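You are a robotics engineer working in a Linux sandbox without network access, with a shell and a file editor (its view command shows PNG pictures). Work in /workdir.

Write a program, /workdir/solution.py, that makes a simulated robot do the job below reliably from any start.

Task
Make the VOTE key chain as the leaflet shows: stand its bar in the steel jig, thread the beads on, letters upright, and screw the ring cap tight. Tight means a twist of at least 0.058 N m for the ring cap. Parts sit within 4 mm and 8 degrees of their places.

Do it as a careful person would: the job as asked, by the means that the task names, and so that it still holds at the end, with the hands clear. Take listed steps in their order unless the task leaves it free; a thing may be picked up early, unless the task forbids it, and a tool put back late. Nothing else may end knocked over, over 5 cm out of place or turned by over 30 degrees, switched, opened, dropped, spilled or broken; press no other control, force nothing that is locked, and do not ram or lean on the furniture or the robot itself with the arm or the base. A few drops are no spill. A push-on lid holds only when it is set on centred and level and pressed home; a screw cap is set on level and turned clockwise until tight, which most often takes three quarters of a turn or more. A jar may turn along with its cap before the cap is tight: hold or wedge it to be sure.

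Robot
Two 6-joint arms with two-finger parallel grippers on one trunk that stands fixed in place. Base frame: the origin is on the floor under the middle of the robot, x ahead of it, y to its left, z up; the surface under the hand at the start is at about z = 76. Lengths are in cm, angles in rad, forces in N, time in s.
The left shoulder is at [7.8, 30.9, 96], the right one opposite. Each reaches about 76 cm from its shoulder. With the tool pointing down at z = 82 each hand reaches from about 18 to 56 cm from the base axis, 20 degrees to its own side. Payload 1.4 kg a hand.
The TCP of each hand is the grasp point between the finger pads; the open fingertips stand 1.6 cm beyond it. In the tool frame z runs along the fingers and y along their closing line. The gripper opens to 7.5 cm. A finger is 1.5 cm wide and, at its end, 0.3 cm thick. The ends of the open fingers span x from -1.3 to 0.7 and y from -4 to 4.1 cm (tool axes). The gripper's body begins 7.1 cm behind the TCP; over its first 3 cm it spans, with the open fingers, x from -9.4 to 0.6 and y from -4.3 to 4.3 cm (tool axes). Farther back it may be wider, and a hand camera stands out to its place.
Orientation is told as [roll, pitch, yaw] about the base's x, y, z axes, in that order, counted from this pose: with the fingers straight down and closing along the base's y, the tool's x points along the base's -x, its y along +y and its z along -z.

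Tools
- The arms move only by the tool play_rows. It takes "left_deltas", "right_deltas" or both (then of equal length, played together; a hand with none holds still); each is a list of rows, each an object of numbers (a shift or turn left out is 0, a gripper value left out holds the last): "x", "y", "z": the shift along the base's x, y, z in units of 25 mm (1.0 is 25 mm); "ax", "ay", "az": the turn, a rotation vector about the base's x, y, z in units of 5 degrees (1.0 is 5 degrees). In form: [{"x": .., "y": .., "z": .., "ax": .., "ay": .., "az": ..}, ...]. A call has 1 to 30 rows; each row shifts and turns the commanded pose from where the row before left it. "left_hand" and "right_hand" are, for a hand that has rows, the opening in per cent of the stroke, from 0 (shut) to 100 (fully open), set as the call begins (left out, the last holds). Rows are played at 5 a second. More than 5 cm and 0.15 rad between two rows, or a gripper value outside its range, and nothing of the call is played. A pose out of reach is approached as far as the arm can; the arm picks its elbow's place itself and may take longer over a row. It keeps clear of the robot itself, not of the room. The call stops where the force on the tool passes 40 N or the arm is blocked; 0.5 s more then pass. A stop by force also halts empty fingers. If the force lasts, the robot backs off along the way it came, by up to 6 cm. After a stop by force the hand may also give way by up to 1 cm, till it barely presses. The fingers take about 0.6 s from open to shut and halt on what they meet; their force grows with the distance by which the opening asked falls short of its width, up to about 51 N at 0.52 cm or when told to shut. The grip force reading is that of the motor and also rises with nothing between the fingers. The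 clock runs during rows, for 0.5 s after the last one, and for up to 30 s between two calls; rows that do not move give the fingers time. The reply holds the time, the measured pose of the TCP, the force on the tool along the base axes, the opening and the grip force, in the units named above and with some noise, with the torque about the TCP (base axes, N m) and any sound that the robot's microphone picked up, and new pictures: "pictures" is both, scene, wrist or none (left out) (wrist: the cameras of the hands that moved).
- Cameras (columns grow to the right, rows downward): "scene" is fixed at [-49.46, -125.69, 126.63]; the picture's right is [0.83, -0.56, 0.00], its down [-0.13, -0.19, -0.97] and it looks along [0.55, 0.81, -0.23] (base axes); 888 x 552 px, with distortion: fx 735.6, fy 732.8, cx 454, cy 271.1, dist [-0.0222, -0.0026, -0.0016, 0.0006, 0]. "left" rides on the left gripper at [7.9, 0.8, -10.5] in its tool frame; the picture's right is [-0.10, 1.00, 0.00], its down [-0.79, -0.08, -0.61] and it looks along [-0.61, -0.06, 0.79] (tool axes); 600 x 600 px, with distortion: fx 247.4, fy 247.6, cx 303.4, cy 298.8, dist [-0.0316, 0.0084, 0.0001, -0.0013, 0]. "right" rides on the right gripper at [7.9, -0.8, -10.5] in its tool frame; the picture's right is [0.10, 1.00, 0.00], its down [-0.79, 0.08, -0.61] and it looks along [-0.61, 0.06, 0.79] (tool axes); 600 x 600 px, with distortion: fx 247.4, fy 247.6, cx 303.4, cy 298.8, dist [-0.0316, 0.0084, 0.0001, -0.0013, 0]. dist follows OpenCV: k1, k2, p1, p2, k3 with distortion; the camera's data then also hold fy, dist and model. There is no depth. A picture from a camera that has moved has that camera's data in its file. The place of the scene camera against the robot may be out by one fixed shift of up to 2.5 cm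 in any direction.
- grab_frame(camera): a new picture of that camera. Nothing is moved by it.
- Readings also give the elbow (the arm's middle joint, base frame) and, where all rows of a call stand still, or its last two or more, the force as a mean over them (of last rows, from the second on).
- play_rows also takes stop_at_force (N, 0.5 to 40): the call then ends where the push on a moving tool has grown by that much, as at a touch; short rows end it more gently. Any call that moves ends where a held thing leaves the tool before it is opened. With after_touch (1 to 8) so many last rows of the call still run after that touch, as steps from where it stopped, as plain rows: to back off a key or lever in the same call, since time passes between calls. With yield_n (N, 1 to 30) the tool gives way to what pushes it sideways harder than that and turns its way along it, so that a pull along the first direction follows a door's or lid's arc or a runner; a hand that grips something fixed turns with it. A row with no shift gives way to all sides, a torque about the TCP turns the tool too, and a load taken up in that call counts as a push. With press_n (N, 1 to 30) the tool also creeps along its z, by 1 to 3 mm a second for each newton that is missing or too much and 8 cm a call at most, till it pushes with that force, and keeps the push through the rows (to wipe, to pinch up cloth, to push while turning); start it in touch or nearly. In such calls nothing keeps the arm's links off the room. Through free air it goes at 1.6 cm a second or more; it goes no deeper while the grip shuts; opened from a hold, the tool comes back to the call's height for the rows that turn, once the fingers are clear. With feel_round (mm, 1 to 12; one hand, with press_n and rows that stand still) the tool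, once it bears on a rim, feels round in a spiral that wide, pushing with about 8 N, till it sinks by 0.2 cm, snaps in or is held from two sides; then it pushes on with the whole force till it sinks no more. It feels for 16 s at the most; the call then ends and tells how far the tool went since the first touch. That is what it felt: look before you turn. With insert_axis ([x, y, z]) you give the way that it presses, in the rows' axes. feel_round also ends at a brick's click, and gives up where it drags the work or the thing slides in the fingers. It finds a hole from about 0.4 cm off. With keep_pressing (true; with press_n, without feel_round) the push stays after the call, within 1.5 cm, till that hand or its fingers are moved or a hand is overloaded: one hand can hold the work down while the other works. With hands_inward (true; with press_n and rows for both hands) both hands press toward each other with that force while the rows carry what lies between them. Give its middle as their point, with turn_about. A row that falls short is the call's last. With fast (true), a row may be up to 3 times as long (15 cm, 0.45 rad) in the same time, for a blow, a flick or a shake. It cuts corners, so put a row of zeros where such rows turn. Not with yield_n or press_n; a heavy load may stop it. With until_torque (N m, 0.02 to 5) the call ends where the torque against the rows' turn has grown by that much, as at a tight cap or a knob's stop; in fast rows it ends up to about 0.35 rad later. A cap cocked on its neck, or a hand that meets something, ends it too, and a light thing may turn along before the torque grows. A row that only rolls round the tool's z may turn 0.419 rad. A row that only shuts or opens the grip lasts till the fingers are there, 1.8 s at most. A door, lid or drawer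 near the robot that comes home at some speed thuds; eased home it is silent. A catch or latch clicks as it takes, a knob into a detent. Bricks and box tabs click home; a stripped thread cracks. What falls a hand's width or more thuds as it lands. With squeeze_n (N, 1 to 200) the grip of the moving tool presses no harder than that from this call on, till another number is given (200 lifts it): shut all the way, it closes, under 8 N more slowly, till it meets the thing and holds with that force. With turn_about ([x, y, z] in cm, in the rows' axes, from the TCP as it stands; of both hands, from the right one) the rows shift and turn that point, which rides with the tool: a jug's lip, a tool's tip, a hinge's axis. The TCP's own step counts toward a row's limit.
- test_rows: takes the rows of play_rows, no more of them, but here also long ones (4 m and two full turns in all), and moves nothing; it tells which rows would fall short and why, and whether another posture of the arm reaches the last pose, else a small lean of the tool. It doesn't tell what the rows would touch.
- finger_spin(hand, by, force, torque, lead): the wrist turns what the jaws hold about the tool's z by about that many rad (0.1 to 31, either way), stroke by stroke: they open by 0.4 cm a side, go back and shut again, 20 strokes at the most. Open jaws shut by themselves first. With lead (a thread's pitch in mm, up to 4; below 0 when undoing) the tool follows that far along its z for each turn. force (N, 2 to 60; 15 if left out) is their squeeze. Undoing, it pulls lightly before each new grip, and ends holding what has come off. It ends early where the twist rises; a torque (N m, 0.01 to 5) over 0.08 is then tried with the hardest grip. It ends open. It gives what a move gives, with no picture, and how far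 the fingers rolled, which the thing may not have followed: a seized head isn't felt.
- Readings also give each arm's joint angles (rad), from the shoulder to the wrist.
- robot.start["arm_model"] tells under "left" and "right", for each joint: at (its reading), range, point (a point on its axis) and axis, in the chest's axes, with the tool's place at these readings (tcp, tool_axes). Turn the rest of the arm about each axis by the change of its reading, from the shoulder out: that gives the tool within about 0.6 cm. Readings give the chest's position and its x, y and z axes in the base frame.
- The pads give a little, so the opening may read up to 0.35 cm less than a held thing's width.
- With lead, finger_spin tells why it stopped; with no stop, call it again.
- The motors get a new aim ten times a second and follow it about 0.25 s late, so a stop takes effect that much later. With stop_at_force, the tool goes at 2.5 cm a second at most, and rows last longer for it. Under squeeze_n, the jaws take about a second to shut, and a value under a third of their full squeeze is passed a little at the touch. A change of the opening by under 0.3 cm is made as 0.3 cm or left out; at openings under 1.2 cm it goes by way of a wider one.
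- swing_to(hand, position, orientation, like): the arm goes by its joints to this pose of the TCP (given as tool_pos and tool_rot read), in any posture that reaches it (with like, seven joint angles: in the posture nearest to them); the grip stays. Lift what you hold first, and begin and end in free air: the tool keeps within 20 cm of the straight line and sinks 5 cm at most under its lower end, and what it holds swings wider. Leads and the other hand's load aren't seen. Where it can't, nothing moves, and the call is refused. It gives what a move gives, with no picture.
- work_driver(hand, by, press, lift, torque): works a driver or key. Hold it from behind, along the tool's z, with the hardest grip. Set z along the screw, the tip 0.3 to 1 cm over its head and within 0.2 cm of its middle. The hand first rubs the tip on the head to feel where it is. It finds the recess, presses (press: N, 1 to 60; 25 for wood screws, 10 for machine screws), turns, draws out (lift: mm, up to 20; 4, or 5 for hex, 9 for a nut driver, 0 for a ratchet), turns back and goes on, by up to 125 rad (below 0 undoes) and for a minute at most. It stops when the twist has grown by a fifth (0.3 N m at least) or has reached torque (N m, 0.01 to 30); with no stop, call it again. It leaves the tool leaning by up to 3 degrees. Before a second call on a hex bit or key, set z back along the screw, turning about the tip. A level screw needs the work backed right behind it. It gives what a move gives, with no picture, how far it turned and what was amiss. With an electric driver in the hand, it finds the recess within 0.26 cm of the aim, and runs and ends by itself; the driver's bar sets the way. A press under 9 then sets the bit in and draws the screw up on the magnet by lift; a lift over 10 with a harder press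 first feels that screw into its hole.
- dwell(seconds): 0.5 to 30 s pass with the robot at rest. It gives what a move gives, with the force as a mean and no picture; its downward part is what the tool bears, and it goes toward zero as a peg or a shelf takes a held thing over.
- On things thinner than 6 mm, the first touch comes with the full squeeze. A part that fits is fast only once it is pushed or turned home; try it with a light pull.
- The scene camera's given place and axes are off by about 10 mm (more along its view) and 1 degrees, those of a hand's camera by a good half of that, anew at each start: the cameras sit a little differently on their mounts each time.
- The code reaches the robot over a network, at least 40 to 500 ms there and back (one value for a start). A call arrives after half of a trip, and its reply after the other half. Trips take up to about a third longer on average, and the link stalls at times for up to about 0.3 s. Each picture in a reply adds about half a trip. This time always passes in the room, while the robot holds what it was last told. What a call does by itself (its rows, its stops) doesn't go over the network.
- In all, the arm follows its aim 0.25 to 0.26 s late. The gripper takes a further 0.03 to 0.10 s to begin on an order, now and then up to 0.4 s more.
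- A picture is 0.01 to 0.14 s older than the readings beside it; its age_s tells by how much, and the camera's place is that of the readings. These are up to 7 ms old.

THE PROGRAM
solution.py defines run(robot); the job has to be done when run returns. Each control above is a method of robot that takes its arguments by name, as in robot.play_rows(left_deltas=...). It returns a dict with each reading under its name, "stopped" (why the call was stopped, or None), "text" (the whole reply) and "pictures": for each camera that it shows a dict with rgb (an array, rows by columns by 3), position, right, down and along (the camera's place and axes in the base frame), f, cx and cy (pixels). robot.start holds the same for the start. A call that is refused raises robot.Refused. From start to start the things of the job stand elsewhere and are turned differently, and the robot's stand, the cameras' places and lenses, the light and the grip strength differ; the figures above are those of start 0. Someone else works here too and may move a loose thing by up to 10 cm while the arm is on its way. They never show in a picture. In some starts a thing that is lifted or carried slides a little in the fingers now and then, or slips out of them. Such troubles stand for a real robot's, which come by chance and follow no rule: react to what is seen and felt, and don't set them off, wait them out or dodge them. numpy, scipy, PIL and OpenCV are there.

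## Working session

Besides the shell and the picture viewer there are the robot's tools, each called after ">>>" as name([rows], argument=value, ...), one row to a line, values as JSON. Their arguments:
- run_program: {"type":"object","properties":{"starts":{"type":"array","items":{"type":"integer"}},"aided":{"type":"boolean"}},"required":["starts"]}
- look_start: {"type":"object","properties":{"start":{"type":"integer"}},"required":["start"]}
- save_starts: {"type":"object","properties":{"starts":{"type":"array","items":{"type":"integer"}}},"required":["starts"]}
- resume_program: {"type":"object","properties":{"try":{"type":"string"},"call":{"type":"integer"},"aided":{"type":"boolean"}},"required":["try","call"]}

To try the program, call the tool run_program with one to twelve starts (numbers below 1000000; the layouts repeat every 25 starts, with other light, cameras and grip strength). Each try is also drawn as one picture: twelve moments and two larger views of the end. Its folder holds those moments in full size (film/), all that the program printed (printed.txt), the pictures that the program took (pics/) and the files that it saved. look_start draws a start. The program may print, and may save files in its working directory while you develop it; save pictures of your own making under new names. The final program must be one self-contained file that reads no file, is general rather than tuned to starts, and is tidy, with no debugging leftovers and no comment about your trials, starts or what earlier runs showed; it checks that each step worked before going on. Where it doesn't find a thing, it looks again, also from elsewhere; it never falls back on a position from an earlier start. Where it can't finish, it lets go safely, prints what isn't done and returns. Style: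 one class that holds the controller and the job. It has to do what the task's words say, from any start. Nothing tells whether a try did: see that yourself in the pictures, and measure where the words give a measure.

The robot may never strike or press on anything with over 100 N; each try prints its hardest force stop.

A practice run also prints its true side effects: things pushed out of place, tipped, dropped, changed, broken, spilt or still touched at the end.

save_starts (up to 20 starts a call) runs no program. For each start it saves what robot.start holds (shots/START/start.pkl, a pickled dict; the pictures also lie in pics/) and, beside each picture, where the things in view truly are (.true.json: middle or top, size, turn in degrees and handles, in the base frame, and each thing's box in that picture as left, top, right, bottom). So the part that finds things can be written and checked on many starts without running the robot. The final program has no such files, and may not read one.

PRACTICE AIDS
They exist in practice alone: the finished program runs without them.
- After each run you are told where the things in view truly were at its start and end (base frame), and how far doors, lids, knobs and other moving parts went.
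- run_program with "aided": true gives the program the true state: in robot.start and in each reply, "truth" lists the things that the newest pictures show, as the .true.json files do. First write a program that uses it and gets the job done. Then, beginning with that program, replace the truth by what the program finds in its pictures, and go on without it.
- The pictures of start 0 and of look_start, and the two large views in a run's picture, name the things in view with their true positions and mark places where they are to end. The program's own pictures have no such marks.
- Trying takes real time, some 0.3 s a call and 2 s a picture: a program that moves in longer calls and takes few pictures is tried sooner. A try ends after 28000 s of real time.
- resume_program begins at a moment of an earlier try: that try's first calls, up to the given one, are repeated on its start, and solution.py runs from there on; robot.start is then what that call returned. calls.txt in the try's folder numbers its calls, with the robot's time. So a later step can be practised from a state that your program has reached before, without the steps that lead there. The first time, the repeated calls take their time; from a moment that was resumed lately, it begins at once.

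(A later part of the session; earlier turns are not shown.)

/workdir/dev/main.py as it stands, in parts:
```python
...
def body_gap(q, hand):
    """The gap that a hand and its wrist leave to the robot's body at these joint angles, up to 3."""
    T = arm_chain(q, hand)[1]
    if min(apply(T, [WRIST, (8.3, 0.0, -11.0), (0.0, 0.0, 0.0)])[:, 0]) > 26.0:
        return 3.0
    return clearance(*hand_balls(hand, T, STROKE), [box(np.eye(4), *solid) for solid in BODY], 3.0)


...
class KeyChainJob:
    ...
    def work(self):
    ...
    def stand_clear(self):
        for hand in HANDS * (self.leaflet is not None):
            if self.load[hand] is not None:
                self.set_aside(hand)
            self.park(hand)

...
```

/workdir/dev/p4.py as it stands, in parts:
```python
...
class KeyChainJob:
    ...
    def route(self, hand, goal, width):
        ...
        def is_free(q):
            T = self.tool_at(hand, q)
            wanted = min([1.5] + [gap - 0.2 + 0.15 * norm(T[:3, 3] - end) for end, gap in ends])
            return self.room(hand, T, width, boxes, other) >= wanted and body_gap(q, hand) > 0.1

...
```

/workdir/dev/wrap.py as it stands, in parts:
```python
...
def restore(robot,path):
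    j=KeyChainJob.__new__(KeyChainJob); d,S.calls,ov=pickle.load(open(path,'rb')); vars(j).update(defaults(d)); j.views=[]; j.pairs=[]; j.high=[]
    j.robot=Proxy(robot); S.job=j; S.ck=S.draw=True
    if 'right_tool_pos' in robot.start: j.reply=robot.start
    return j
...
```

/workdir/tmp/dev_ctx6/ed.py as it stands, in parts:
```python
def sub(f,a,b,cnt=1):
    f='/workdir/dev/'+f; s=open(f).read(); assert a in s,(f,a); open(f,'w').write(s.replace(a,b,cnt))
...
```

```bash
cd /workdir; cat dev/p7.py; cat dev/wrap.py
```

```text
    # ------------------------------------------------------------ working at the jig

    def post_observer(self, hand, target, working):
        """Stands the other hand where it sees target slantwise from beyond this one's fingers, clear of these poses."""
        def dislike(sight):
            return 2.5 * abs(abs(wrap(heading(sight) - own)) - rad(128)) + 0.8 * abs(dip(sight) - rad(20))

        own = heading(target - (working[0] @ self.eye(hand))[:3, 3])
        balls = [thinned(*self.balls(hand, T, 3.0)) for T in working]
        T = self.viewpoint(OTHER[hand], target, 15.0, dislike, tuple(map(np.concatenate, zip(*balls))))[1]
        way = None if T is None else self.route(OTHER[hand], T, self.width(OTHER[hand]))
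        if way is None:
            self.park(OTHER[hand])
        else:
            self.move({OTHER[hand]: self.joint_path(OTHER[hand], way)})
        return way is not None

    def sight_load(self, hand, mark, watched):
        """Finds out where the held part truly is against a mark: by the hand's own camera, then by the other."""
        own, load = self.see_load(hand), self.load[hand]
        shift = misplacement(masked(own, apply(self.held_pose(hand), corners_of(load.name))), mark, 0.6)
        if shift is None:
            raise RuntimeError("the jig is no longer where it was")
        self.bias[hand] = self.bias[hand] + shift
        if not watched:
            return
        side, tool, held = self.snap(OTHER[hand]), self.tool(hand), self.held_pose(hand)
        if (shift := misplacement(masked(side, apply(held, corners_of(load.name))), mark, 0.9)) is not None:
            side.T = shifted(side.T, shift)
            _, down, away = sight_axes(own, apply(held, load.grasp.point))
            swing = {"bar": 0.15, "round": 0.0}.get(kind_of(load.name), 0.35) * tool[:3, 1]
            T, score = track(model_of(load.name), side, held, np.array([0.8 * away, 0.15 * down]), swing, load.grasp.point)
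            if score > 0.3:
                load.T = inv(tool) @ T

    def feed(self, hand, mouth, end, mark, push, least, within):
        """Lines the held part up over mouth, its pose where it meets its mate, and gets it in by least or more."""
        name, over = self.load[hand].name, shifted(mouth, APPROACH * UP)
        self.travel(hand, self.carrying(hand, over))
        self.load[hand].seat = end if name == "bar" else pose(end[:3, :3], apply(self.parts["bar"], seat_height(name) * UP))
        sight = apply(mark.T, mark.point) - (self.carrying(hand, mouth) @ self.eye(hand))[:3, 3]
        gap = np.clip(0.45 + 0.9 * np.tan(dip(sight)), 0.7, 0.7 if name == "bar" else 1.3)
        working = [self.carrying(hand, T) for T in (mouth, over, end)]
        watched = self.post_observer(hand, apply(mark.T, mark.point) + UP, working)
        # The hand's own camera can't tell near from far, so later tries aim a little short and a little beyond.
        for beyond in (0.0, 0.0, -2.2, 2.2):
            aside = beyond * within * unit(sight * [1, 1, 0])
            standing = shifted(mouth, aside + gap * UP)
            self.slide(hand, self.carrying(hand, over), self.carrying(hand, standing), step=0.4)
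            for _ in range(4):
                self.sight_load(hand, mark, watched)
                off = between(self.held_pose(hand), standing)
                if norm(off[3:5]) < within and abs(off[5]) < 0.35 and norm(off[:3]) < rad(2):
                    break
                self.lower(hand, self.carrying(hand, standing))
            self.lower(hand, self.carrying(hand, shifted(mouth, aside - push * UP)), push + gap - 0.1, 0.2)
            if self.held_pose(hand)[2, 3] < mouth[2, 3] - least:
                self.placed = len(self.mounted) + 1
                return watched
        self.slide(hand, self.carrying(hand, over))
        raise RuntimeError("the %s won't go into place" % name)

    def leave(self, hand, watched):
        """Lets the held part go into its seat and checks that it is there."""
        name = self.load[hand].name
        self.let_go(hand, self.load[hand].seat)
        if not self.check_seated(name, [self.snap(eye) for eye in [hand] + [OTHER[hand]] * watched]):
            raise RuntimeError("the %s is not to be seen in its place" % name)

    def check_seated(self, name, views):
        """Counts a part as mounted if these views, or else new ones, show it in its seat, and notes its turn there."""
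        seat = self.parts[name]
        model = functools.partial(bar_model, SOCKET_DEPTH) if name == "bar" else model_of(name)
        turns = {"cube": np.arange(-30, 46, 15), "cap": np.arange(-75, 91, 15)}.get(kind_of(name), [0])
        for _ in range(2):
            if len(views) > 1:
                options = best_of(model, views, seat[:3, 3], [seat[:3, :3] @ rz(rad(turn)) for turn in turns],
                                  grid_of(0.15, 0.15), 0.12, 2, reach=14.0 if name == "bar" else 5.0)
                T, score = best_fit(model, views, options, sway=(0.01, 0.01, 0.12, 0.12, 0.12, 0.15), trust=0.03)
                if score > 0.25 and norm(T[:3, 3] - seat[:3, 3]) < 0.5:
                    if len(turns) > 1:
                        self.parts[name] = seat @ pose(rz(heading((inv(seat) @ T)[:3, 0])))
                    self.mounted.append(name)
                    return True
            views = self.inspect(seat[:3, 3] + 2.0 * UP * (name == "bar"), 3, reach=14.0, slope=rad(30), apart=1.0)
        return False

    def bar_tip(self):
        """The bar's tip as a mark to line parts up with."""
        bar, near = self.parts["bar"], [name for name in self.mounted[1:] if seat_height(name) > BAR_LENGTH - 5.0]
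        beads = [(model_of(name), inv(bar) @ self.parts[name]) for name in near]
        covered = max([BAR_LENGTH - 5.0] + [seat_height(name) + half_height(name) for name in near])
        return Record(model=functools.partial(stack_model, beads, covered), T=bar, point=BAR_LENGTH * UP)

    # ------------------------------------------------------------ the steps of the job

    def stand_bar(self):
        jig = self.parts["jig"]
        goals = [(jig @ pose(rz(yaw), -SOCKET_DEPTH * UP), 0.0) for yaw in YAWS[::6]]
        hand, end = self.fetch("bar", goals, jig[2, 3] + APPROACH)
        socket = Record(model=jig_model, T=jig, point=np.zeros(3))
        watched = self.feed(hand, shifted(end, SOCKET_DEPTH * UP), end, socket, SOCKET_DEPTH, SOCKET_DEPTH - 0.5, 0.07)
        self.leave(hand, watched)

    def thread(self, name):
        """Leads a bead down the bar, letter upright and square with the jig, as far as the hand has room."""
        bar, lowest, mouth = self.parts["bar"], seat_height(name) + 0.25, BAR_LENGTH + half_height(name)
        sides = CUBE_SIDES[:1] if name in ("V", "T", "E") else CUBE_SIDES[:2]
        turns = [rz(yaw) @ side for side in sides for yaw in (YAWS[::6] if name in LETTERS else YAWS)]
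        drops = [drop for drop in (0.0, 1.5, 3.0) if drop == 0 or lowest + drop < mouth - 4.0]
        goals = [(bar @ pose(R, (lowest + drop) * UP), drop * (1.0 if name in LETTERS else 0.6)) for R in turns for drop in drops]
        hand, end = self.fetch(name, goals, bar[2, 3] + mouth + APPROACH)
        watched = self.feed(hand, pose(end[:3, :3], apply(bar, mouth * UP)), end, self.bar_tip(), 1.1, 0.6, 0.12)
        self.play({hand: self.line_path(hand, [self.carrying(hand, end)], 0.4)}, stop_at_force=20.0)
        self.leave(hand, watched)

    def square_up(self, name):
        """Turns the topmost cube square with the jig, if it has come down askew."""
        T, boxes = self.parts[name], self.obstacles([name])
        skew = wrap(heading(T[:3, 0]) - heading(self.parts["bar"][:3, 0]), np.pi / 2)
        if abs(skew) < rad(4.5):
            return
        square = pose(rz(-skew) @ T[:3, :3], T[:3, 3])
        holds = self.holds_at(name, T, holds_of(name, ["right"]), boxes, HOVER)
        for _, option in sorted(holds.values(), key=lambda hold: hold[0]):
            if self.effort("right", square @ option.T, option.opening, boxes, HOVER) is not None:
                self.travel("right", shifted(T @ option.T, HOVER * UP), option.opening)
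                self.take_hold(name, "right", option)
                self.mounted.pop()
                self.load["right"].seat = square
                self.slide("right", self.carrying("right", pose(square[:3, :3], self.parts[name][:3, 3] + 0.1 * UP)))
                return self.leave("right", False)

    def set_cap(self):
        """Sets the cap on the bar's tip, where it rests by itself."""
        bar = self.parts["bar"]
        goals = [(bar @ pose(rz(yaw), (BAR_LENGTH - 0.35) * UP), 0.0) for yaw in YAWS]
        hand, end = self.fetch("cap", goals, bar[2, 3] + BAR_LENGTH + APPROACH, HANDS)
        mouth = pose(end[:3, :3], apply(bar, BAR_LENGTH * UP))
        self.leave(hand, self.feed(hand, mouth, end, self.bar_tip(), CAP_MOUTH + 0.15, 0.25, 0.09))

    def longest_stroke(self):
        """The grasp on the ring from which the right hand turns the cap best, and by how many degrees."""
        cap, boxes, found = self.parts["cap"], self.obstacles(["cap"]), []
        for option in grasps_for("cap"):
            if "ring" in option.key[0] and (cost := self.effort("right", cap @ option.T, option.opening, boxes, 3.5)):
                def reaches(turn):
                    T = cap @ pose(rz(-rad(turn))) @ option.T
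                    return (min(self.slack("right", T), self.slack("right", shifted(T, 2.5 * UP))) > 0.03
                            and self.room("right", T, option.opening, boxes) > 0.8)

                arc = max(itertools.takewhile(reaches, range(0, 181, 10)), default=0)
                found.append((arc - 5 * cost - 25 * (option.key[0] == "ring edges"), arc, option))
        _, arc, option = max(found, key=lambda stroke: stroke[0] if stroke[1] >= 20 else -np.inf, default=(0, 0, None))
        if arc < 20:
            raise RuntimeError("the cap can't be turned where the jig stands")
        return option, arc

    def twist(self, cap, start, end):
        """Turns the held cap clockwise from start to end degrees beyond that pose; tells where the torque stopped it."""
        stops = [self.carrying("right", cap @ pose(rz(-rad(turn)), -0.2 * UP)) for turn in np.arange(start + 5, end + 1, 5)]
        why = self.play({"right": self.line_path("right", stops, 0.5)}, until_torque=TWIST)
        if why and "torque" not in why:
            raise RuntimeError("a turn was cut short: %s" % why)
        return np.degrees(wrap(-heading((inv(cap) @ self.held_pose("right"))[:3, 0]) - np.pi / 2)) + 90 if why else None

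    def screw_cap(self):
        """Screws the cap down stroke by stroke, until it twice refuses to turn on."""
        self.park("left")
        for _ in range(40):
            option, arc = self.longest_stroke()
            cap = self.parts["cap"]
            self.attempt = ("cap", ("right", option.key))
            self.travel("right", shifted(cap @ option.T, 3.5 * UP), option.opening)
            self.take_hold("cap", "right", option)
            self.load["right"].T, self.load["right"].seat = inv(option.T), cap
            stop = self.twist(cap, 0, arc)
            if stop is not None and stop < arc - 20:
                again = self.twist(cap, stop, arc)
                self.tight = again is not None and again < stop + 15
                stop = again
            turn = rad(arc if stop is None else stop)
            self.turned += turn
            depth = min(PITCH * self.turned / (2 * np.pi), THREAD)
            self.let_go("right", pose(cap[:3, :3] @ rz(-turn), apply(self.parts["bar"], (seat_height("cap") - depth) * UP)))
            if self.tight:
                return
        raise RuntimeError("the cap doesn't get tight")

    # ------------------------------------------------------------ the whole job

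    def work(self):
        self.survey()
        for hand, load in self.load.items():
            if load is not None and self.setbacks[load.name] % 2 == 0:
                self.set_aside(hand)
                self.find_again(load.name)
        for name in ORDER[len(self.mounted):]:
            if name == "bar":
                self.stand_bar()
            elif name == "cap":
                self.set_cap()
            else:
                self.thread(name)
            if name in LETTERS:
                self.square_up(name)
        self.screw_cap()

    def recover(self):
        """After a trouble, lets go of what is on the jig or lost, and gets both hands into free air."""
        self.setbacks.update([self.attempt, self.attempt[0]])
        self.attempt, self.mounted = (None, None), self.mounted[:len(ORDER) - 1]
        for hand, load in self.load.items():
            if load is None:
                continue
            if load.seat is not None and (load.name in ORDER[:self.placed] or not self.holds(hand)):
                self.placed = ORDER.index(load.name) + 1
                self.let_go(hand, pose(self.held_pose(hand)[:3, :3], load.seat[:3, 3]))
            elif not self.holds(hand):
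                self.load[hand] = None
                del self.parts[load.name]
            else:
                load.seat = None
        for hand in HANDS * (self.leaflet is not None):
            if self.room(hand, self.tool(hand), self.width(hand), self.obstacles()) < 1.5:
                self.withdraw(hand)

    def stand_clear(self):
        for hand in HANDS * (self.leaflet is not None):
            if self.load[hand] is not None:
                self.set_aside(hand)
            self.park(hand)

    def tried(self, step):
        """Whether a step ran to its end."""
        try:
            step()
        except (RuntimeError, self.robot.Refused) as trouble:
            print("Trouble: %s." % trouble)
            return False
        return True

    def run(self):
        for _ in range(8):
            if self.tried(self.work):
                break
            self.tried(self.recover)
        self.tried(self.stand_clear)
        left = ["put on the " + name for name in ORDER[len(self.mounted):]] + ["tighten the cap"] * (not self.tight)
        print("Not done: %s." % ", ".join(left) if left else "The key chain is made and its cap is tight.")


def run(robot):
    KeyChainJob(robot).run()
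import os; os.environ['OMP_NUM_THREADS']='1'; os.environ['OPENBLAS_NUM_THREADS']='1'
import sys,time,pickle,traceback,glob; sys.path.insert(0,'/workdir/dev')
import main as M
from main import *
cv2.setNumThreads(1)
np.set_printoptions(suppress=True,precision=2,linewidth=200)
K6=np.array([57.3]*3+[1]*3)
NAMES={'V':'blue v bead','O':'silver o bead','T':'red t bead','E':'gold e bead','round':'round bead','cap':'ring cap','jig':'beading jig','bar':'key chain bar'}
S=Record(calls=0,depth=0,t=0,truth=[],all={},ov=0,draw=False,f=None,snaps=0,ck=False,job=None)
def log(*a):
    if S.f is None: S.f=open('log.txt','a')
    print('%4d %6.1f c%5.1f'%(S.calls,S.t,time.process_time()),'  '*S.depth,*a,file=S.f,flush=True)
def draw(v,model,T,half,n=200,c=None,T0=None):
    c=T[:3,3] if c is None else c
    d=unit(c-v.T[:3,3]); r=unit(np.cross(d,UP)); dn=np.cross(d,r); g=np.linspace(-half,half,n)
    im=cv2.remap(v.rgb,project(v,c+g[None,:,None]*r+g[:,None,None]*dn).astype(np.float32),None,cv2.INTER_CUBIC)
    for TT,col in ((T0,(255,0,255)),(T,(0,255,0))):
      if model and TT is not None:
        rows=model(apply(inv(TT),v.T[:3,3])); L=(apply(TT,rows[:,:3])-v.T[:3,3])@np.array([r,dn,d]).T
        uv=(L[:,:2]/L[:,2:]*norm(c-v.T[:3,3])+half)/(2*half)*(n-1)
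        for p in uv[::2 if col[0] else 1]:
            if abs(p).max()<3000: cv2.circle(im,tuple(np.int32(p*16)),10,col,-1,cv2.LINE_AA,4)
    return im
def mname(m): return getattr(m,'__name__',None) or m.func.__name__+str(m.args)
_fit=M.fit
def fit_logged(model,views,T,*a,**k):
    R,s=_fit(model,views,T,*a,**k)
    if S.draw and sys._getframe(1).f_code.co_name not in('<listcomp>','<genexpr>','search','best_fit','find_jig'):
        p=model(apply(inv(R),views[0].T[:3,3]))[:,:3]; mid=(p.min(0)+p.max(0))/2; half=norm(p-mid,axis=1).max()+0.7
        S.ov+=1; ims=[draw(v,model,R,half,220,apply(R,mid),T) for v in views[:3]]
        im=np.ascontiguousarray(np.hstack(ims)); cv2.putText(im,'%d %.2f'%(S.ov,s),(3,14),0,0.5,(255,120,0),1,cv2.LINE_AA)
        cv2.imwrite('ov%03d.jpg'%S.ov,im[:,:,::-1],[cv2.IMWRITE_JPEG_QUALITY,92])
        log('fit ov%d'%S.ov,mname(model),''.join(v.hand[0] for v in views),'s=%.2f'%s,'turn',between(T,R)[:3]*57.3,'shift',apply(R,mid)-apply(T,mid))
    return R,s
M.fit=fit_logged
_track=M.track
def track_logged(model,view,T,shifts,*a,**k):
    R,s=_track(model,view,T,shifts,*a,**k)
    if S.draw:
        mid,half=extent(model,view,R); S.ov+=1
        im=np.ascontiguousarray(draw(view,model,R,half+0.7,220,apply(R,mid),T)); cv2.putText(im,'%d %.2f'%(S.ov,s),(3,14),0,0.5,(255,120,0),1,cv2.LINE_AA)
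        cv2.imwrite('ov%03d.jpg'%S.ov,im[:,:,::-1],[cv2.IMWRITE_JPEG_QUALITY,92])
        d=apply(R,mid)-apply(T,mid)
        log('fit ov%d'%S.ov,mname(model)[:22],view.hand[0],'s=%.2f'%s,'turn %.1f'%(norm(between(T,R)[:3])*57.3),'shift',d*10,'rda',sight_axes(view,apply(T,mid))@d*10)
    return R,s
M.track=track_logged
class Proxy:
    def __init__(s,robot): s.r=robot; s.start=robot.start; s.Refused=robot.Refused; s.note(robot.start)
    def note(s,r):
        S.t=r.get('time_s',S.t)
        if r.get('truth'):
            S.truth=[t for t in r['truth'] if 'centre' in t]
            for t in S.truth: S.all[t['name'],tuple(np.round(np.array(t['centre'][:2])/2))]=t
    def __getattr__(s,n):
        f=getattr(s.r,n)
        def g(**k):
            r=f(**k); S.calls+=1; s.note(r)
            if n!='grab_frame':
                h='left' if 'left_deltas' in k and 'right_deltas' not in k else k.get('hand','right')
                if S.draw or r.get('stopped'): log('>',n[:4],h[0],len(k.get(h+'_deltas',[])),{a:(round(b,2) if isinstance(b,float) else b) for a,b in k.items() if 'deltas' not in a} or '','p',np.array(r[h+'_tool_pos']),'F',np.array(r[h+'_wrist_force']),'M',np.array(r[h+'_ft_torque']),'w',r[h+'_width'],r[h+'_finger_force'],r.get('stopped') or '',[l for l in r['text'].split('\n') if 'sound' in l or 'hear' in l] or '')
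            elif S.draw: log('>snap',k['camera'])
            return r
        return g
def tr(name):
    return [t for t in S.truth if t['name']==NAMES[name.split()[-1]]]
def trs(*names): return ' | '.join('%s %s y%s t%s'%(n,np.array(t['centre']),t.get('yaw'),t.get('tilt')) for n in names for t in tr(n))
def brief(x):
    if isinstance(x,np.ndarray):
        if x.shape==(4,4): return '[%s z%s]'%(x[:3,3],x[:3,2])
        return str(x) if x.size<7 else 'arr'
    if isinstance(x,(list,tuple)): return '(%s)'%','.join(map(brief,x)) if len(x)<4 else 'list%d'%len(x)
    if isinstance(x,Record): return '{%s}'%' '.join('%s=%s'%(k,brief(v)) for k,v in vars(x).items() if k in('hand','key','grasp','to','final','opening','name','cost'))
    if isinstance(x,set): return "set"
    if isinstance(x,float): return '%.2f'%x
    return mname(x) if callable(x) else str(x)
QUIET={'outlook','whim','snap','eye','joints','tool_at','tool','joints_to_read','slack','width','play','joint_path','line_path','obstacles','is_held','room','other_balls','effort','holds_at','held_pose','carrying','snap','slide','tiles','travel','route','viewpoint','anchored','settle','grip','spots','try_travel','move','shift_views','backward','lower','inspect','balls','holds','bar_tip','tried','run','work'}
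def wrapm(n,f):
    def g(self,*a,**k):
        log(n,*map(brief,a)); S.depth+=1
        if n=='survey': S.draw=False
        try: r=f(self,*a,**k)
        except Exception as e:
            if S.depth==1: log('!!',repr(e),'@','>'.join(x.name for x in traceback.extract_tb(e.__traceback__) if x.name!='g')); S.draw=True
            raise
        finally: S.depth-=1
        if r is not None and r is not True: log(' =',n,brief(r))
        if n in('see_load','confirm','sight_load') and S.truth:
            nm=self.load[a[0]].name if n!='confirm' else a[0]
            log('   truth',belief(self,nm,self.held_pose(a[0]) if n!='confirm' else self.parts[nm]),'|',belief(self,'bar',self.parts['bar']) if self.mounted else '')
        if n=='survey':
            r0=compare(self); S.draw=True
        if n in('survey','thread','stand_bar','set_cap') and S.ck: save(self,n+str(len(self.mounted))+'_%d'%S.calls)
        if n in('thread','stand_bar','set_cap','screw_cap','square_up') and S.truth: log('   TRUTH',' | '.join(belief(self,m,self.parts[m]) for m in ['jig']+self.mounted))
        return r
    return g
for n,f in list(vars(KeyChainJob).items()):
    if callable(f) and not n.startswith('_') and n not in QUIET: setattr(KeyChainJob,n,wrapm(n,f))
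def gauge(j):
    tb=[t for k,t in S.all.items() if k[0]=='bead board']
    if not tb: return None
    tb=tb[0]; dy=wrap(heading(j.board[:3,0])-rad(tb['yaw']),np.pi)
    return pose(rz(dy),j.board[:3,3]*[1,1,0])@pose(p=-np.array(tb['centre'])*[1,1,0])
def mid(n,T): return apply(T,{'bar':(0,0,6.4),'cap':(0,0,2.15),'jig':(0,0,-1.1)}.get(n,(0,0,0)))
def belief(j,n,T):
    if getattr(j,'G',None) is None or not tr(n): return ''
    t=min(tr(n),key=lambda t:norm(mid(n,T)-apply(j.G,t['centre'])))
    return '%s%s y%s t%s err%s dyaw%.0f tilt%.0f'%(n,np.array(t['centre']),t.get('yaw'),t.get('tilt'),np.round((mid(n,T)-apply(j.G,t['centre']))*10,1),np.degrees(wrap(heading(T[:3,0])-heading(j.G[:3,0])-rad(t.get('yaw') or 0),np.pi/2)),np.degrees(np.arccos(min(1,T[2,2]))))
_snap=KeyChainJob.snap
def snap(self,hand):
    v=_snap(self,hand)
    if S.draw:
        d=dict(vars(v)); d['rgb']=cv2.imencode('.png',v.rgb,[cv2.IMWRITE_PNG_COMPRESSION,1])[1]; d['clear']=cv2.imencode('.png',v.clear)[1]
        pickle.dump(dict(view=d,truth=S.truth,G=getattr(self,'G',None),parts=self.parts,load=self.load,tools={h:self.tool(h) for h in HANDS},widths={h:self.width(h) for h in HANDS},mounted=self.mounted),open('v%04d.pkl'%S.calls,'wb'))
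    return v
KeyChainJob.snap=snap
def save(j,tag):
    d={k:v for k,v in vars(j).items() if k not in('robot','views','pairs','high')}
    d['reply']={k:v for k,v in d['reply'].items() if k!='pictures'}
    pickle.dump((d,S.calls,S.ov),open('ck_%s.pkl'%tag,'wb')); log('CHECKPOINT',tag,'call',S.calls)
def defaults(d):
    d.setdefault('mounted',[]); d.setdefault('lead',{h:np.zeros(3) for h in HANDS}); d.setdefault('calibrated',True)
    return dict(dict(bias={h:np.zeros(3) for h in HANDS},placed=len(d['mounted']),turned=0.0,tight=False,attempt=(None,None),setbacks=collections.Counter(),random=np.random.default_rng(0)),**d)
def restore(robot,path):
    j=KeyChainJob.__new__(KeyChainJob); d,S.calls,ov=pickle.load(open(path,'rb')); vars(j).update(defaults(d)); j.views=[]; j.pairs=[]; j.high=[]
    j.robot=Proxy(robot); S.job=j; S.ck=S.draw=True
    if 'right_tool_pos' in robot.start: j.reply=robot.start
    return j
def fresh(robot):
    S.ck=True
    S.job=KeyChainJob(Proxy(robot)); return S.job
def compare(j):
    tb=[t for k,t in S.all.items() if k[0]=='bead board']
    if not tb: return
    tb=tb[0]; dy=wrap(heading(j.board[:3,0])-rad(tb['yaw']),np.pi)
    G=pose(rz(dy),j.board[:3,3]*[1,1,0])@pose(p=-np.array(tb['centre'])*[1,1,0]); out=[]
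    A,B=[],[]
    for n,T in j.parts.items():
        t=min((t['centre'] for k,t in S.all.items() if k[0]==NAMES[n.split()[-1]]),key=lambda c:norm(mid(n,T)-apply(G,c)),default=None)
        if t is not None and n!='cap' and norm(mid(n,T)-apply(G,t))<0.8: A+=[t]*(1+2*(n=='jig')); B+=[mid(n,T)]*(1+2*(n=='jig'))
    if len(A)>4:
        A,B=np.array(A)*[1,1,0],np.array(B)*[1,1,0]; a,b=A-A.mean(0),B-B.mean(0)
        R=rz(np.arctan2(np.cross(a,b)[:,2].sum(),(a*b).sum())); G=pose(R,B.mean(0)-R@A.mean(0))
    for n,T in j.parts.items():
        c=apply(T,{'bar':(0,0,6.4),'cap':(0,0,2.15),'jig':(0,0,-1.1)}.get(n,(0,0,0)))
        e=min((c-apply(G,t['centre']) for k,t in S.all.items() if k[0]==NAMES[n.split()[-1]]),key=norm,default=np.full(3,9.))
        out.append('%s %s'%(n,np.round(e*10).astype(int)))
    j.G=G; log('ERR mm',' '.join(out)); return ' '.join(out)
def guarded(f):
    def run(robot):
        try: f(robot)
        except Exception: log(traceback.format_exc()); print(traceback.format_exc()[-400:])
        print('calls',S.calls,'t %.0f cpu %.0f'%(S.t,time.process_time()))
    return run
```

```bash
cd /workdir; cat dev/ed.py dev/fakeall.sh dev/lg.sh dev/build.sh; cat > /tmp/e1.py <<'E'
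from ed import *
sub('dev/p4.py',"wanted and body_gap(q, hand) > 0.1","wanted and body_gap(q, hand) > 0.4")
E
./py /tmp/e1.py; bash dev/build.sh; grep -n "body_gap" dev/main.py; (bash dev/fakeall.sh > tmp/fakeall.txt 2>&1 &) ; tail -30 runs/020_start5/log.txt | cut -c1-220; tail -5 runs/020_start5/calls.txt
```

```text
def sub(f,a,b,cnt=1):
    f='/workdir/dev/'+f; s=open(f).read(); assert a in s,(f,a); open(f,'w').write(s.replace(a,b,cnt))
def cut(f,a,b,new):
    f='/workdir/dev/'+f; s=open(f).read(); i=s.index(a); k=s.index(b,i) if b else len(s); open(f,'w').write(s[:i]+new+s[k:])
cd /workdir/dev; (../py fake.py $(seq 0 2 24) "$@" > ../tmp/f0.txt 2>&1 & ../py fake.py $(seq 1 2 23) "$@" > ../tmp/f1.txt 2>&1; wait); sort -n ../tmp/f0.txt ../tmp/f1.txt
# lg.sh RUN : outline of a log
grep -v 'snap\|misplacement\|see_load\|> play\|fit ov\|sight_load\|withdraw\|CHECKP\|let_go\|confirm\|post_obs\|park\|take_hold\|leave\|identify\|look_for\|take_in\|map_bench\|scan\|close_views\| plan \|fetch\|check_seated' /workdir/runs/$1/log.txt | sed 's/ c *[0-9.]*  */ /; s/| bar\[.*//; s/ z\[[^]]*\]//g; s/opening=//; s/  */ /g' | cut -c1-${2:-150}
cd /workdir/dev; cat p1.py p2.py p2b.py p3.py p4.py $(ls p5.py p6.py p7.py 2>/dev/null) > main.py; python3 -c "import main"
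920:def body_gap(q, hand):
1094:        return least if least < -0.1 or (gap := body_gap(q, hand)) >= 3.0 else min(least, 0.05 * gap)
1223:            return self.room(hand, T, width, boxes, other) >= wanted and body_gap(q, hand) > 0.1
    j=fresh(robot); j.work(); j.stand_clear()
                    ~~~~~~^^
  File "/workdir/dev/main.py", line 1836, in work
    self.set_cap()
    ~~~~~~~~~~~~^^
  File "/workdir/dev/wrap.py", line 81, in g
    try: r=f(self,*a,**k)
           ~^^^^^^^^^^^^^
  File "/workdir/dev/main.py", line 1772, in set_cap
    hand, end = self.fetch("cap", goals, bar[2, 3] + BAR_LENGTH + APPROACH, HANDS)
                ~~~~~~~~~~^^^^^^^^^^^^^^^^^^^^^^^^^^^^^^^^^^^^^^^^^^^^^^^^^^^^^^^^
  File "/workdir/dev/wrap.py", line 81, in g
    try: r=f(self,*a,**k)
           ~^^^^^^^^^^^^^
  File "/workdir/dev/main.py", line 1628, in fetch
    self.pick(name, hand, step.grasp)
    ~~~~~~~~~^^^^^^^^^^^^^^^^^^^^^^^^
  File "/workdir/dev/wrap.py", line 81, in g
    try: r=f(self,*a,**k)
           ~^^^^^^^^^^^^^
  File "/workdir/dev/main.py", line 1594, in pick
    self.confirm(name, hand)
    ~~~~~~~~~~~~^^^^^^^^^^^^
  File "/workdir/dev/wrap.py", line 81, in g
    try: r=f(self,*a,**k)
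           ~^^^^^^^^^^^^^
  File "/workdir/dev/main.py", line 1456, in confirm
    raise RuntimeError("the %s is no longer where it was" % name)
RuntimeError: the cap is no longer where it was

331 513.8 s grab_frame
332 518.5 s play_rows
333 519.2 s play_rows
334 523.1 s play_rows
335 523.1 s grab_frameTraceback (most recent call last):
  File "/tmp/e1.py", line 2, in <module>
    sub('dev/p4.py',"wanted and body_gap(q, hand) > 0.1","wanted and body_gap(q, hand) > 0.4")
    ~~~^^^^^^^^^^^^^^^^^^^^^^^^^^^^^^^^^^^^^^^^^^^^^^^^^^^^^^^^^^^^^^^^^^^^^^^^^^^^^^^^^^^^^^^
  File "/workdir/dev/ed.py", line 2, in sub
    f='/workdir/dev/'+f; s=open(f).read(); assert a in s,(f,a); open(f,'w').write(s.replace(a,b,cnt))
                           ~~~~^^^
FileNotFoundError: [Errno 2] No such file or directory: '/workdir/dev/dev/p4.py'
```

```bash
cd /workdir; pkill -f fake.py; sleep 1; cat > /tmp/e1.py <<'E'
from ed import *
sub('p4.py',"wanted and body_gap(q, hand) > 0.1","wanted and body_gap(q, hand) > 0.4")
E
./py /tmp/e1.py; bash dev/build.sh; time bash dev/fakeall.sh 2>&1 | cut -c1-250
```

```text
0 ok bar:r [p30] firstR:r [p45] E:r [p38] T:r [p30] O:r [p30] V:r [p23] lastR:r [p23] cap:r(c0.5) WD-0.07 cap:l [p90] WD-0.02 //////// calls199 rows1796 slack0.20 body1.2 47s
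1 ok bar:r [p30] firstR:r [p53] E:l E:r [p38] T:r [p60] O:r [p52] V:r [p38] lastR:r [p38] cap:l [p90] ||//||//||/ calls227 rows1968 slack0.05 body3.0 26s
2 ok bar:r [p30] firstR:r [p45] E:r [p38] T:r T:r [p22] O:r [p45] V:r [p30] lastR:r(c0.5) [p30] cap:l(c0.5) [p98] WD-0.10 /|/|/|/|/|/|/|/| calls256 rows2049 slack0.10 body1.7 28s
3 ok bar:r [p37] firstR:r [p45] E:r(c0.8) [p45] T:r [p75] O:l O:r [p30] V:r [p30] lastR:l(c0.5) lastR:r [p68] cap:l WD-0.12 cap:l [p82] /|/|/|/|/|/|/|/| calls284 rows2187 slack0.07 body3.0 37s
4 ok bar:r [p30] firstR:r [p53] E:r [p38] T:r [p45] O:r [p45] V:r(c1.5) [p45] lastR:r [p23] cap:r [p90] ///////// calls201 rows1889 slack0.03 body1.5 28s
5 ok bar:r [p30] firstR:r [p53] E:l E:r [p38] T:r(c0.5) [p38] O:r O:r [p23] V:r [p30] lastR:r [p30] cap:r [p90] WD-0.02 //////// calls214 rows1901 slack0.03 body0.5 30s
6 ok bar:r [p23] firstR:r [p45] E:r E:r [p53] T:r [p23] O:r(c0.8) [p23] V:r [p60] lastR:r [p15] cap:l cap:l [p98] //////// calls213 rows2013 slack0.02 body2.0 31s
7 ok bar:r [p30] firstR:r [p45] E:r [p38] T:l T:r [p68] O:r [p45] V:r(c1.5) [p68] lastR:r [p23] cap:r [p30] |||||||| calls202 rows1817 slack0.05 body2.7 31s
8 ok bar:r [p30] firstR:r [p45] E:r [p38] T:l T:r [p30] O:l O:r [p68] V:r [p15] lastR:r [p60] cap:l WD-0.11 cap:l [p90] WD-0.02 ///////// calls243 rows2151 slack0.04 body3.0 32s
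9 ok bar:r [p30] firstR:r [p53] E:r [p38] T:r [p30] O:l O:r [p30] V:r [p30] lastR:r [p30] cap:l WD-0.12 cap:l [p90] //////// calls211 rows1913 slack0.10 body3.0 30s
10 ok bar:r [p30] firstR:r [p52] E:r [p38] T:r T:r [p22] O:l O:r [p23] V:l(c0.8) V:r [p22] lastR:r [p30] cap:l WD-0.10 cap:l [p90] ||||||||| calls257 rows2228 slack0.04 body3.0 35s
11 ok bar:r [p30] firstR:r [p45] E:r [p38] T:l(c0.8) T:r [p30] O:r(c0.8) [p38] V:r(c0.8) [p22] lastR:r [p15] cap:l(c0.5) [p90] WD-0.03 //////// calls199 rows1723 slack0.09 body3.0 30s
12 ok bar:r [p30] firstR:r [p52] E:r E:r [p68] T:r [p38] O:r [p38] V:r [p15] lastR:r [p30] cap:r WD-0.11 cap:r [p90] WD-0.02 |||||||| calls215 rows2018 slack0.05 body3.0 32s
13 ok bar:r [p38] firstR:r [p53] E:r [p38] T:r(c1.5) [p38] O:l O:r [p60] V:r [p45] lastR:r(c0.5) [p60] cap:l WD-0.10 cap:l [p90] /WD-0.12 /WD-0.12 /WD-0.12 /WD-0.12 /WD-0.12 /WD-0.12 /WD-0.12 // calls230 rows2003 slack0.06 body3.0 30s
14 ok bar:r [p38] firstR:r [p45] E:r [p45] T:l T:r [p23] O:r(c0.8) [p68] V:r [p38] lastR:r [p38] cap:r [p82] ///////// calls214 rows1865 slack0.06 body2.0 28s
15 ok bar:r [p30] firstR:r [p45] E:r [p38] T:r(c1.5) [p45] O:l O:r [p15] V:r [p15] lastR:r [p38] cap:r [p82] /WD-0.12 /WD-0.12 /WD-0.12 /WD-0.12 /WD-0.12 /WD-0.12 /WD-0.12 / calls208 rows1916 slack0.05 body3.0 23s
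16 ok bar:r [p30] firstR:r [p45] E:r [p38] T:r [p45] O:r [p38] V:r [p45] lastR:r [p45] cap:l WD-0.09 cap:l [p90] WD-0.02 //////// calls199 rows1776 slack0.03 body0.8 39s
17 ok bar:r [p30] firstR:l firstR:r [p53] E:r [p38] T:r [p45] O:l O:r [p30] V:r [p38] lastR:r [p23] cap:r [p90] /|/|/|/|/|/|/|/| calls269 rows2260 slack0.04 body3.0 35s
18 ok bar:r [p38] firstR:r [p45] E:r [p38] T:r [p45] O:r [p45] V:r [p53] lastR:r [p38] cap:r WD-0.12 cap:r [p90] WD-0.02 /|/|/|/|/|/|/|/| calls255 rows2038 slack0.14 body3.0 28s
19 ok bar:r [p30] firstR:r [p45] E:r [p38] T:r(c0.8) [p23] O:r [p45] V:r [p30] lastR:r [p38] cap:l [p82] //////// calls184 rows1730 slack0.20 body3.0 24s
20 ok bar:r [p30] firstR:r [p45] E:r(c0.8) [p45] T:r(c1.5) [p23] O:r [p68] V:r [p30] lastR:r [p23] cap:l [p82] ||||||||| calls195 rows1869 slack0.06 body3.0 26s
21 ok bar:r [p30] firstR:r [p53] E:r [p38] T:r [p45] O:r [p38] V:l V:r [p38] lastR:r [p30] cap:r WD-0.11 cap:r [p90] WD-0.02 /|/|/|/|/|/|/|/ calls263 rows2287 slack0.06 body3.0 31s
22 ok bar:r [p30] firstR:r [p45] E:r [p38] T:r [p38] O:l(c0.5) O:r [p45] V:r [p30] lastR:r lastR:r [p68] cap:r(c0.5) [p90] //////// calls221 rows2076 slack0.03 body3.0 32s
23 ok bar:r [p38] firstR:r [p45] E:r [p45] T:r [p68] O:l O:r [p30] V:r [p45] lastR:l lastR:r [p30] cap:l(c0.5) [p82] |/|/|/|/|/|/|/|/ calls270 rows2161 slack0.02 body3.0 32s
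24 ok bar:r [p30] firstR:r [p45] E:r [p38] T:r(c0.8) [p30] O:l O:r [p30] V:r(c0.8) [p23] lastR:r [p38] cap:r cap:r [p82] /|/|/|/|/|/|/|/| calls273 rows2243 slack0.04 body3.0 33s
real	7m0.426s
user	12m53.298s
sys	0m2.954s
```

```bash
cd /workdir
cat > solution.py <<'E'
import sys; sys.path.insert(0,'/workdir/dev')
from wrap import *
@guarded
def run(robot):
    j=restore(robot,'/workdir/runs/020_start5/ck_thread7_331.pkl')
    j.reply=j.robot.dwell(seconds=0.5)
    j.work(); j.stand_clear()
E
```

```text
(no output)
```

>>> resume_program(try="020_start5", call=331, aided=true)

```text
start 5: the program ran to its end; ended at 989 s after 263 calls; force stops 0; side effects: none; picture: runs/026_start5/film.png
truly, at the start (base frame, cm): beading jig middle [44.6, -14.7, 77.1], turned 44.0 degrees; key chain bar middle [48.6, -3.8, 83.2], turned -90.0 degrees; round bead middle [39.8, 7.1, 76.7], turned -3.0 degrees; gold e bead middle [51.9, 19.7, 76.8], turned 32.0 degrees; red t bead middle [41.3, 20.0, 76.8], turned -120.0 degrees; silver o bead middle [38.9, 1.9, 76.8], turned -83.0 degrees; blue v bead middle [44.2, 0.4, 77.6], turned 160.0 degrees; round bead middle [45.3, -5.9, 77.5], turned 163.0 degrees; ring cap middle [41.2, -6.7, 76.7], turned 79.0 degrees; bead board middle [46.0, 6.0, 77.0], turned -90.0 degrees; key chain leaflet middle [61.0, -5.0, 90.5], turned -90.0 degrees; kitchen scale tare button middle [65.9, 26.5, 77.9], slid to -0.0 (shut 0.0, open 0.2)
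truly, at the end (base frame, cm): beading jig middle [44.7, -14.8, 77.1], turned 47.0 degrees; key chain bar middle [44.7, -14.8, 83.2], turned -136.0 degrees; round bead middle [44.6, -14.8, 88.1], turned 25.0 degrees; gold e bead middle [44.6, -14.8, 81.4], turned 42.0 degrees; red t bead middle [44.6, -14.8, 83.1], turned -137.0 degrees; silver o bead middle [44.6, -14.8, 84.8], turned 46.0 degrees; blue v bead middle [44.6, -14.8, 86.5], turned 128.0 degrees; round bead middle [44.6, -14.8, 79.9], turned -137.0 degrees; ring cap middle [44.7, -14.8, 90.9], turned -88.0 degrees; kitchen scale tare button middle [65.9, 26.5, 77.9], slid to -0.0 (shut 0.0, open 0.2); silver key clip middle [45.5, -76.1, 76.2], turned -90.0 degrees; bead board middle [46.1, 5.8, 77.0], turned -90.0 degrees
truly, parts that move: kitchen scale tare button slides from 0 (shut) to 2 (open) mm: -0 at the start, -0 to -0 on the way, -0 at the end; letter mould right edge turns from 0 (shut) to 80 (open) degrees: 0 at the start, 0 to 0 on the way, 0 at the end; letter mould left edge turns from 0 (shut) to 80 (open) degrees: 0 at the start, 0 to 0 on the way, 0 at the end; charm mould right edge turns from 0 (shut) to 80 (open) degrees: -0 at the start, -0 to -0 on the way, -0 at the end
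calls 594 t 989 cpu 71
```

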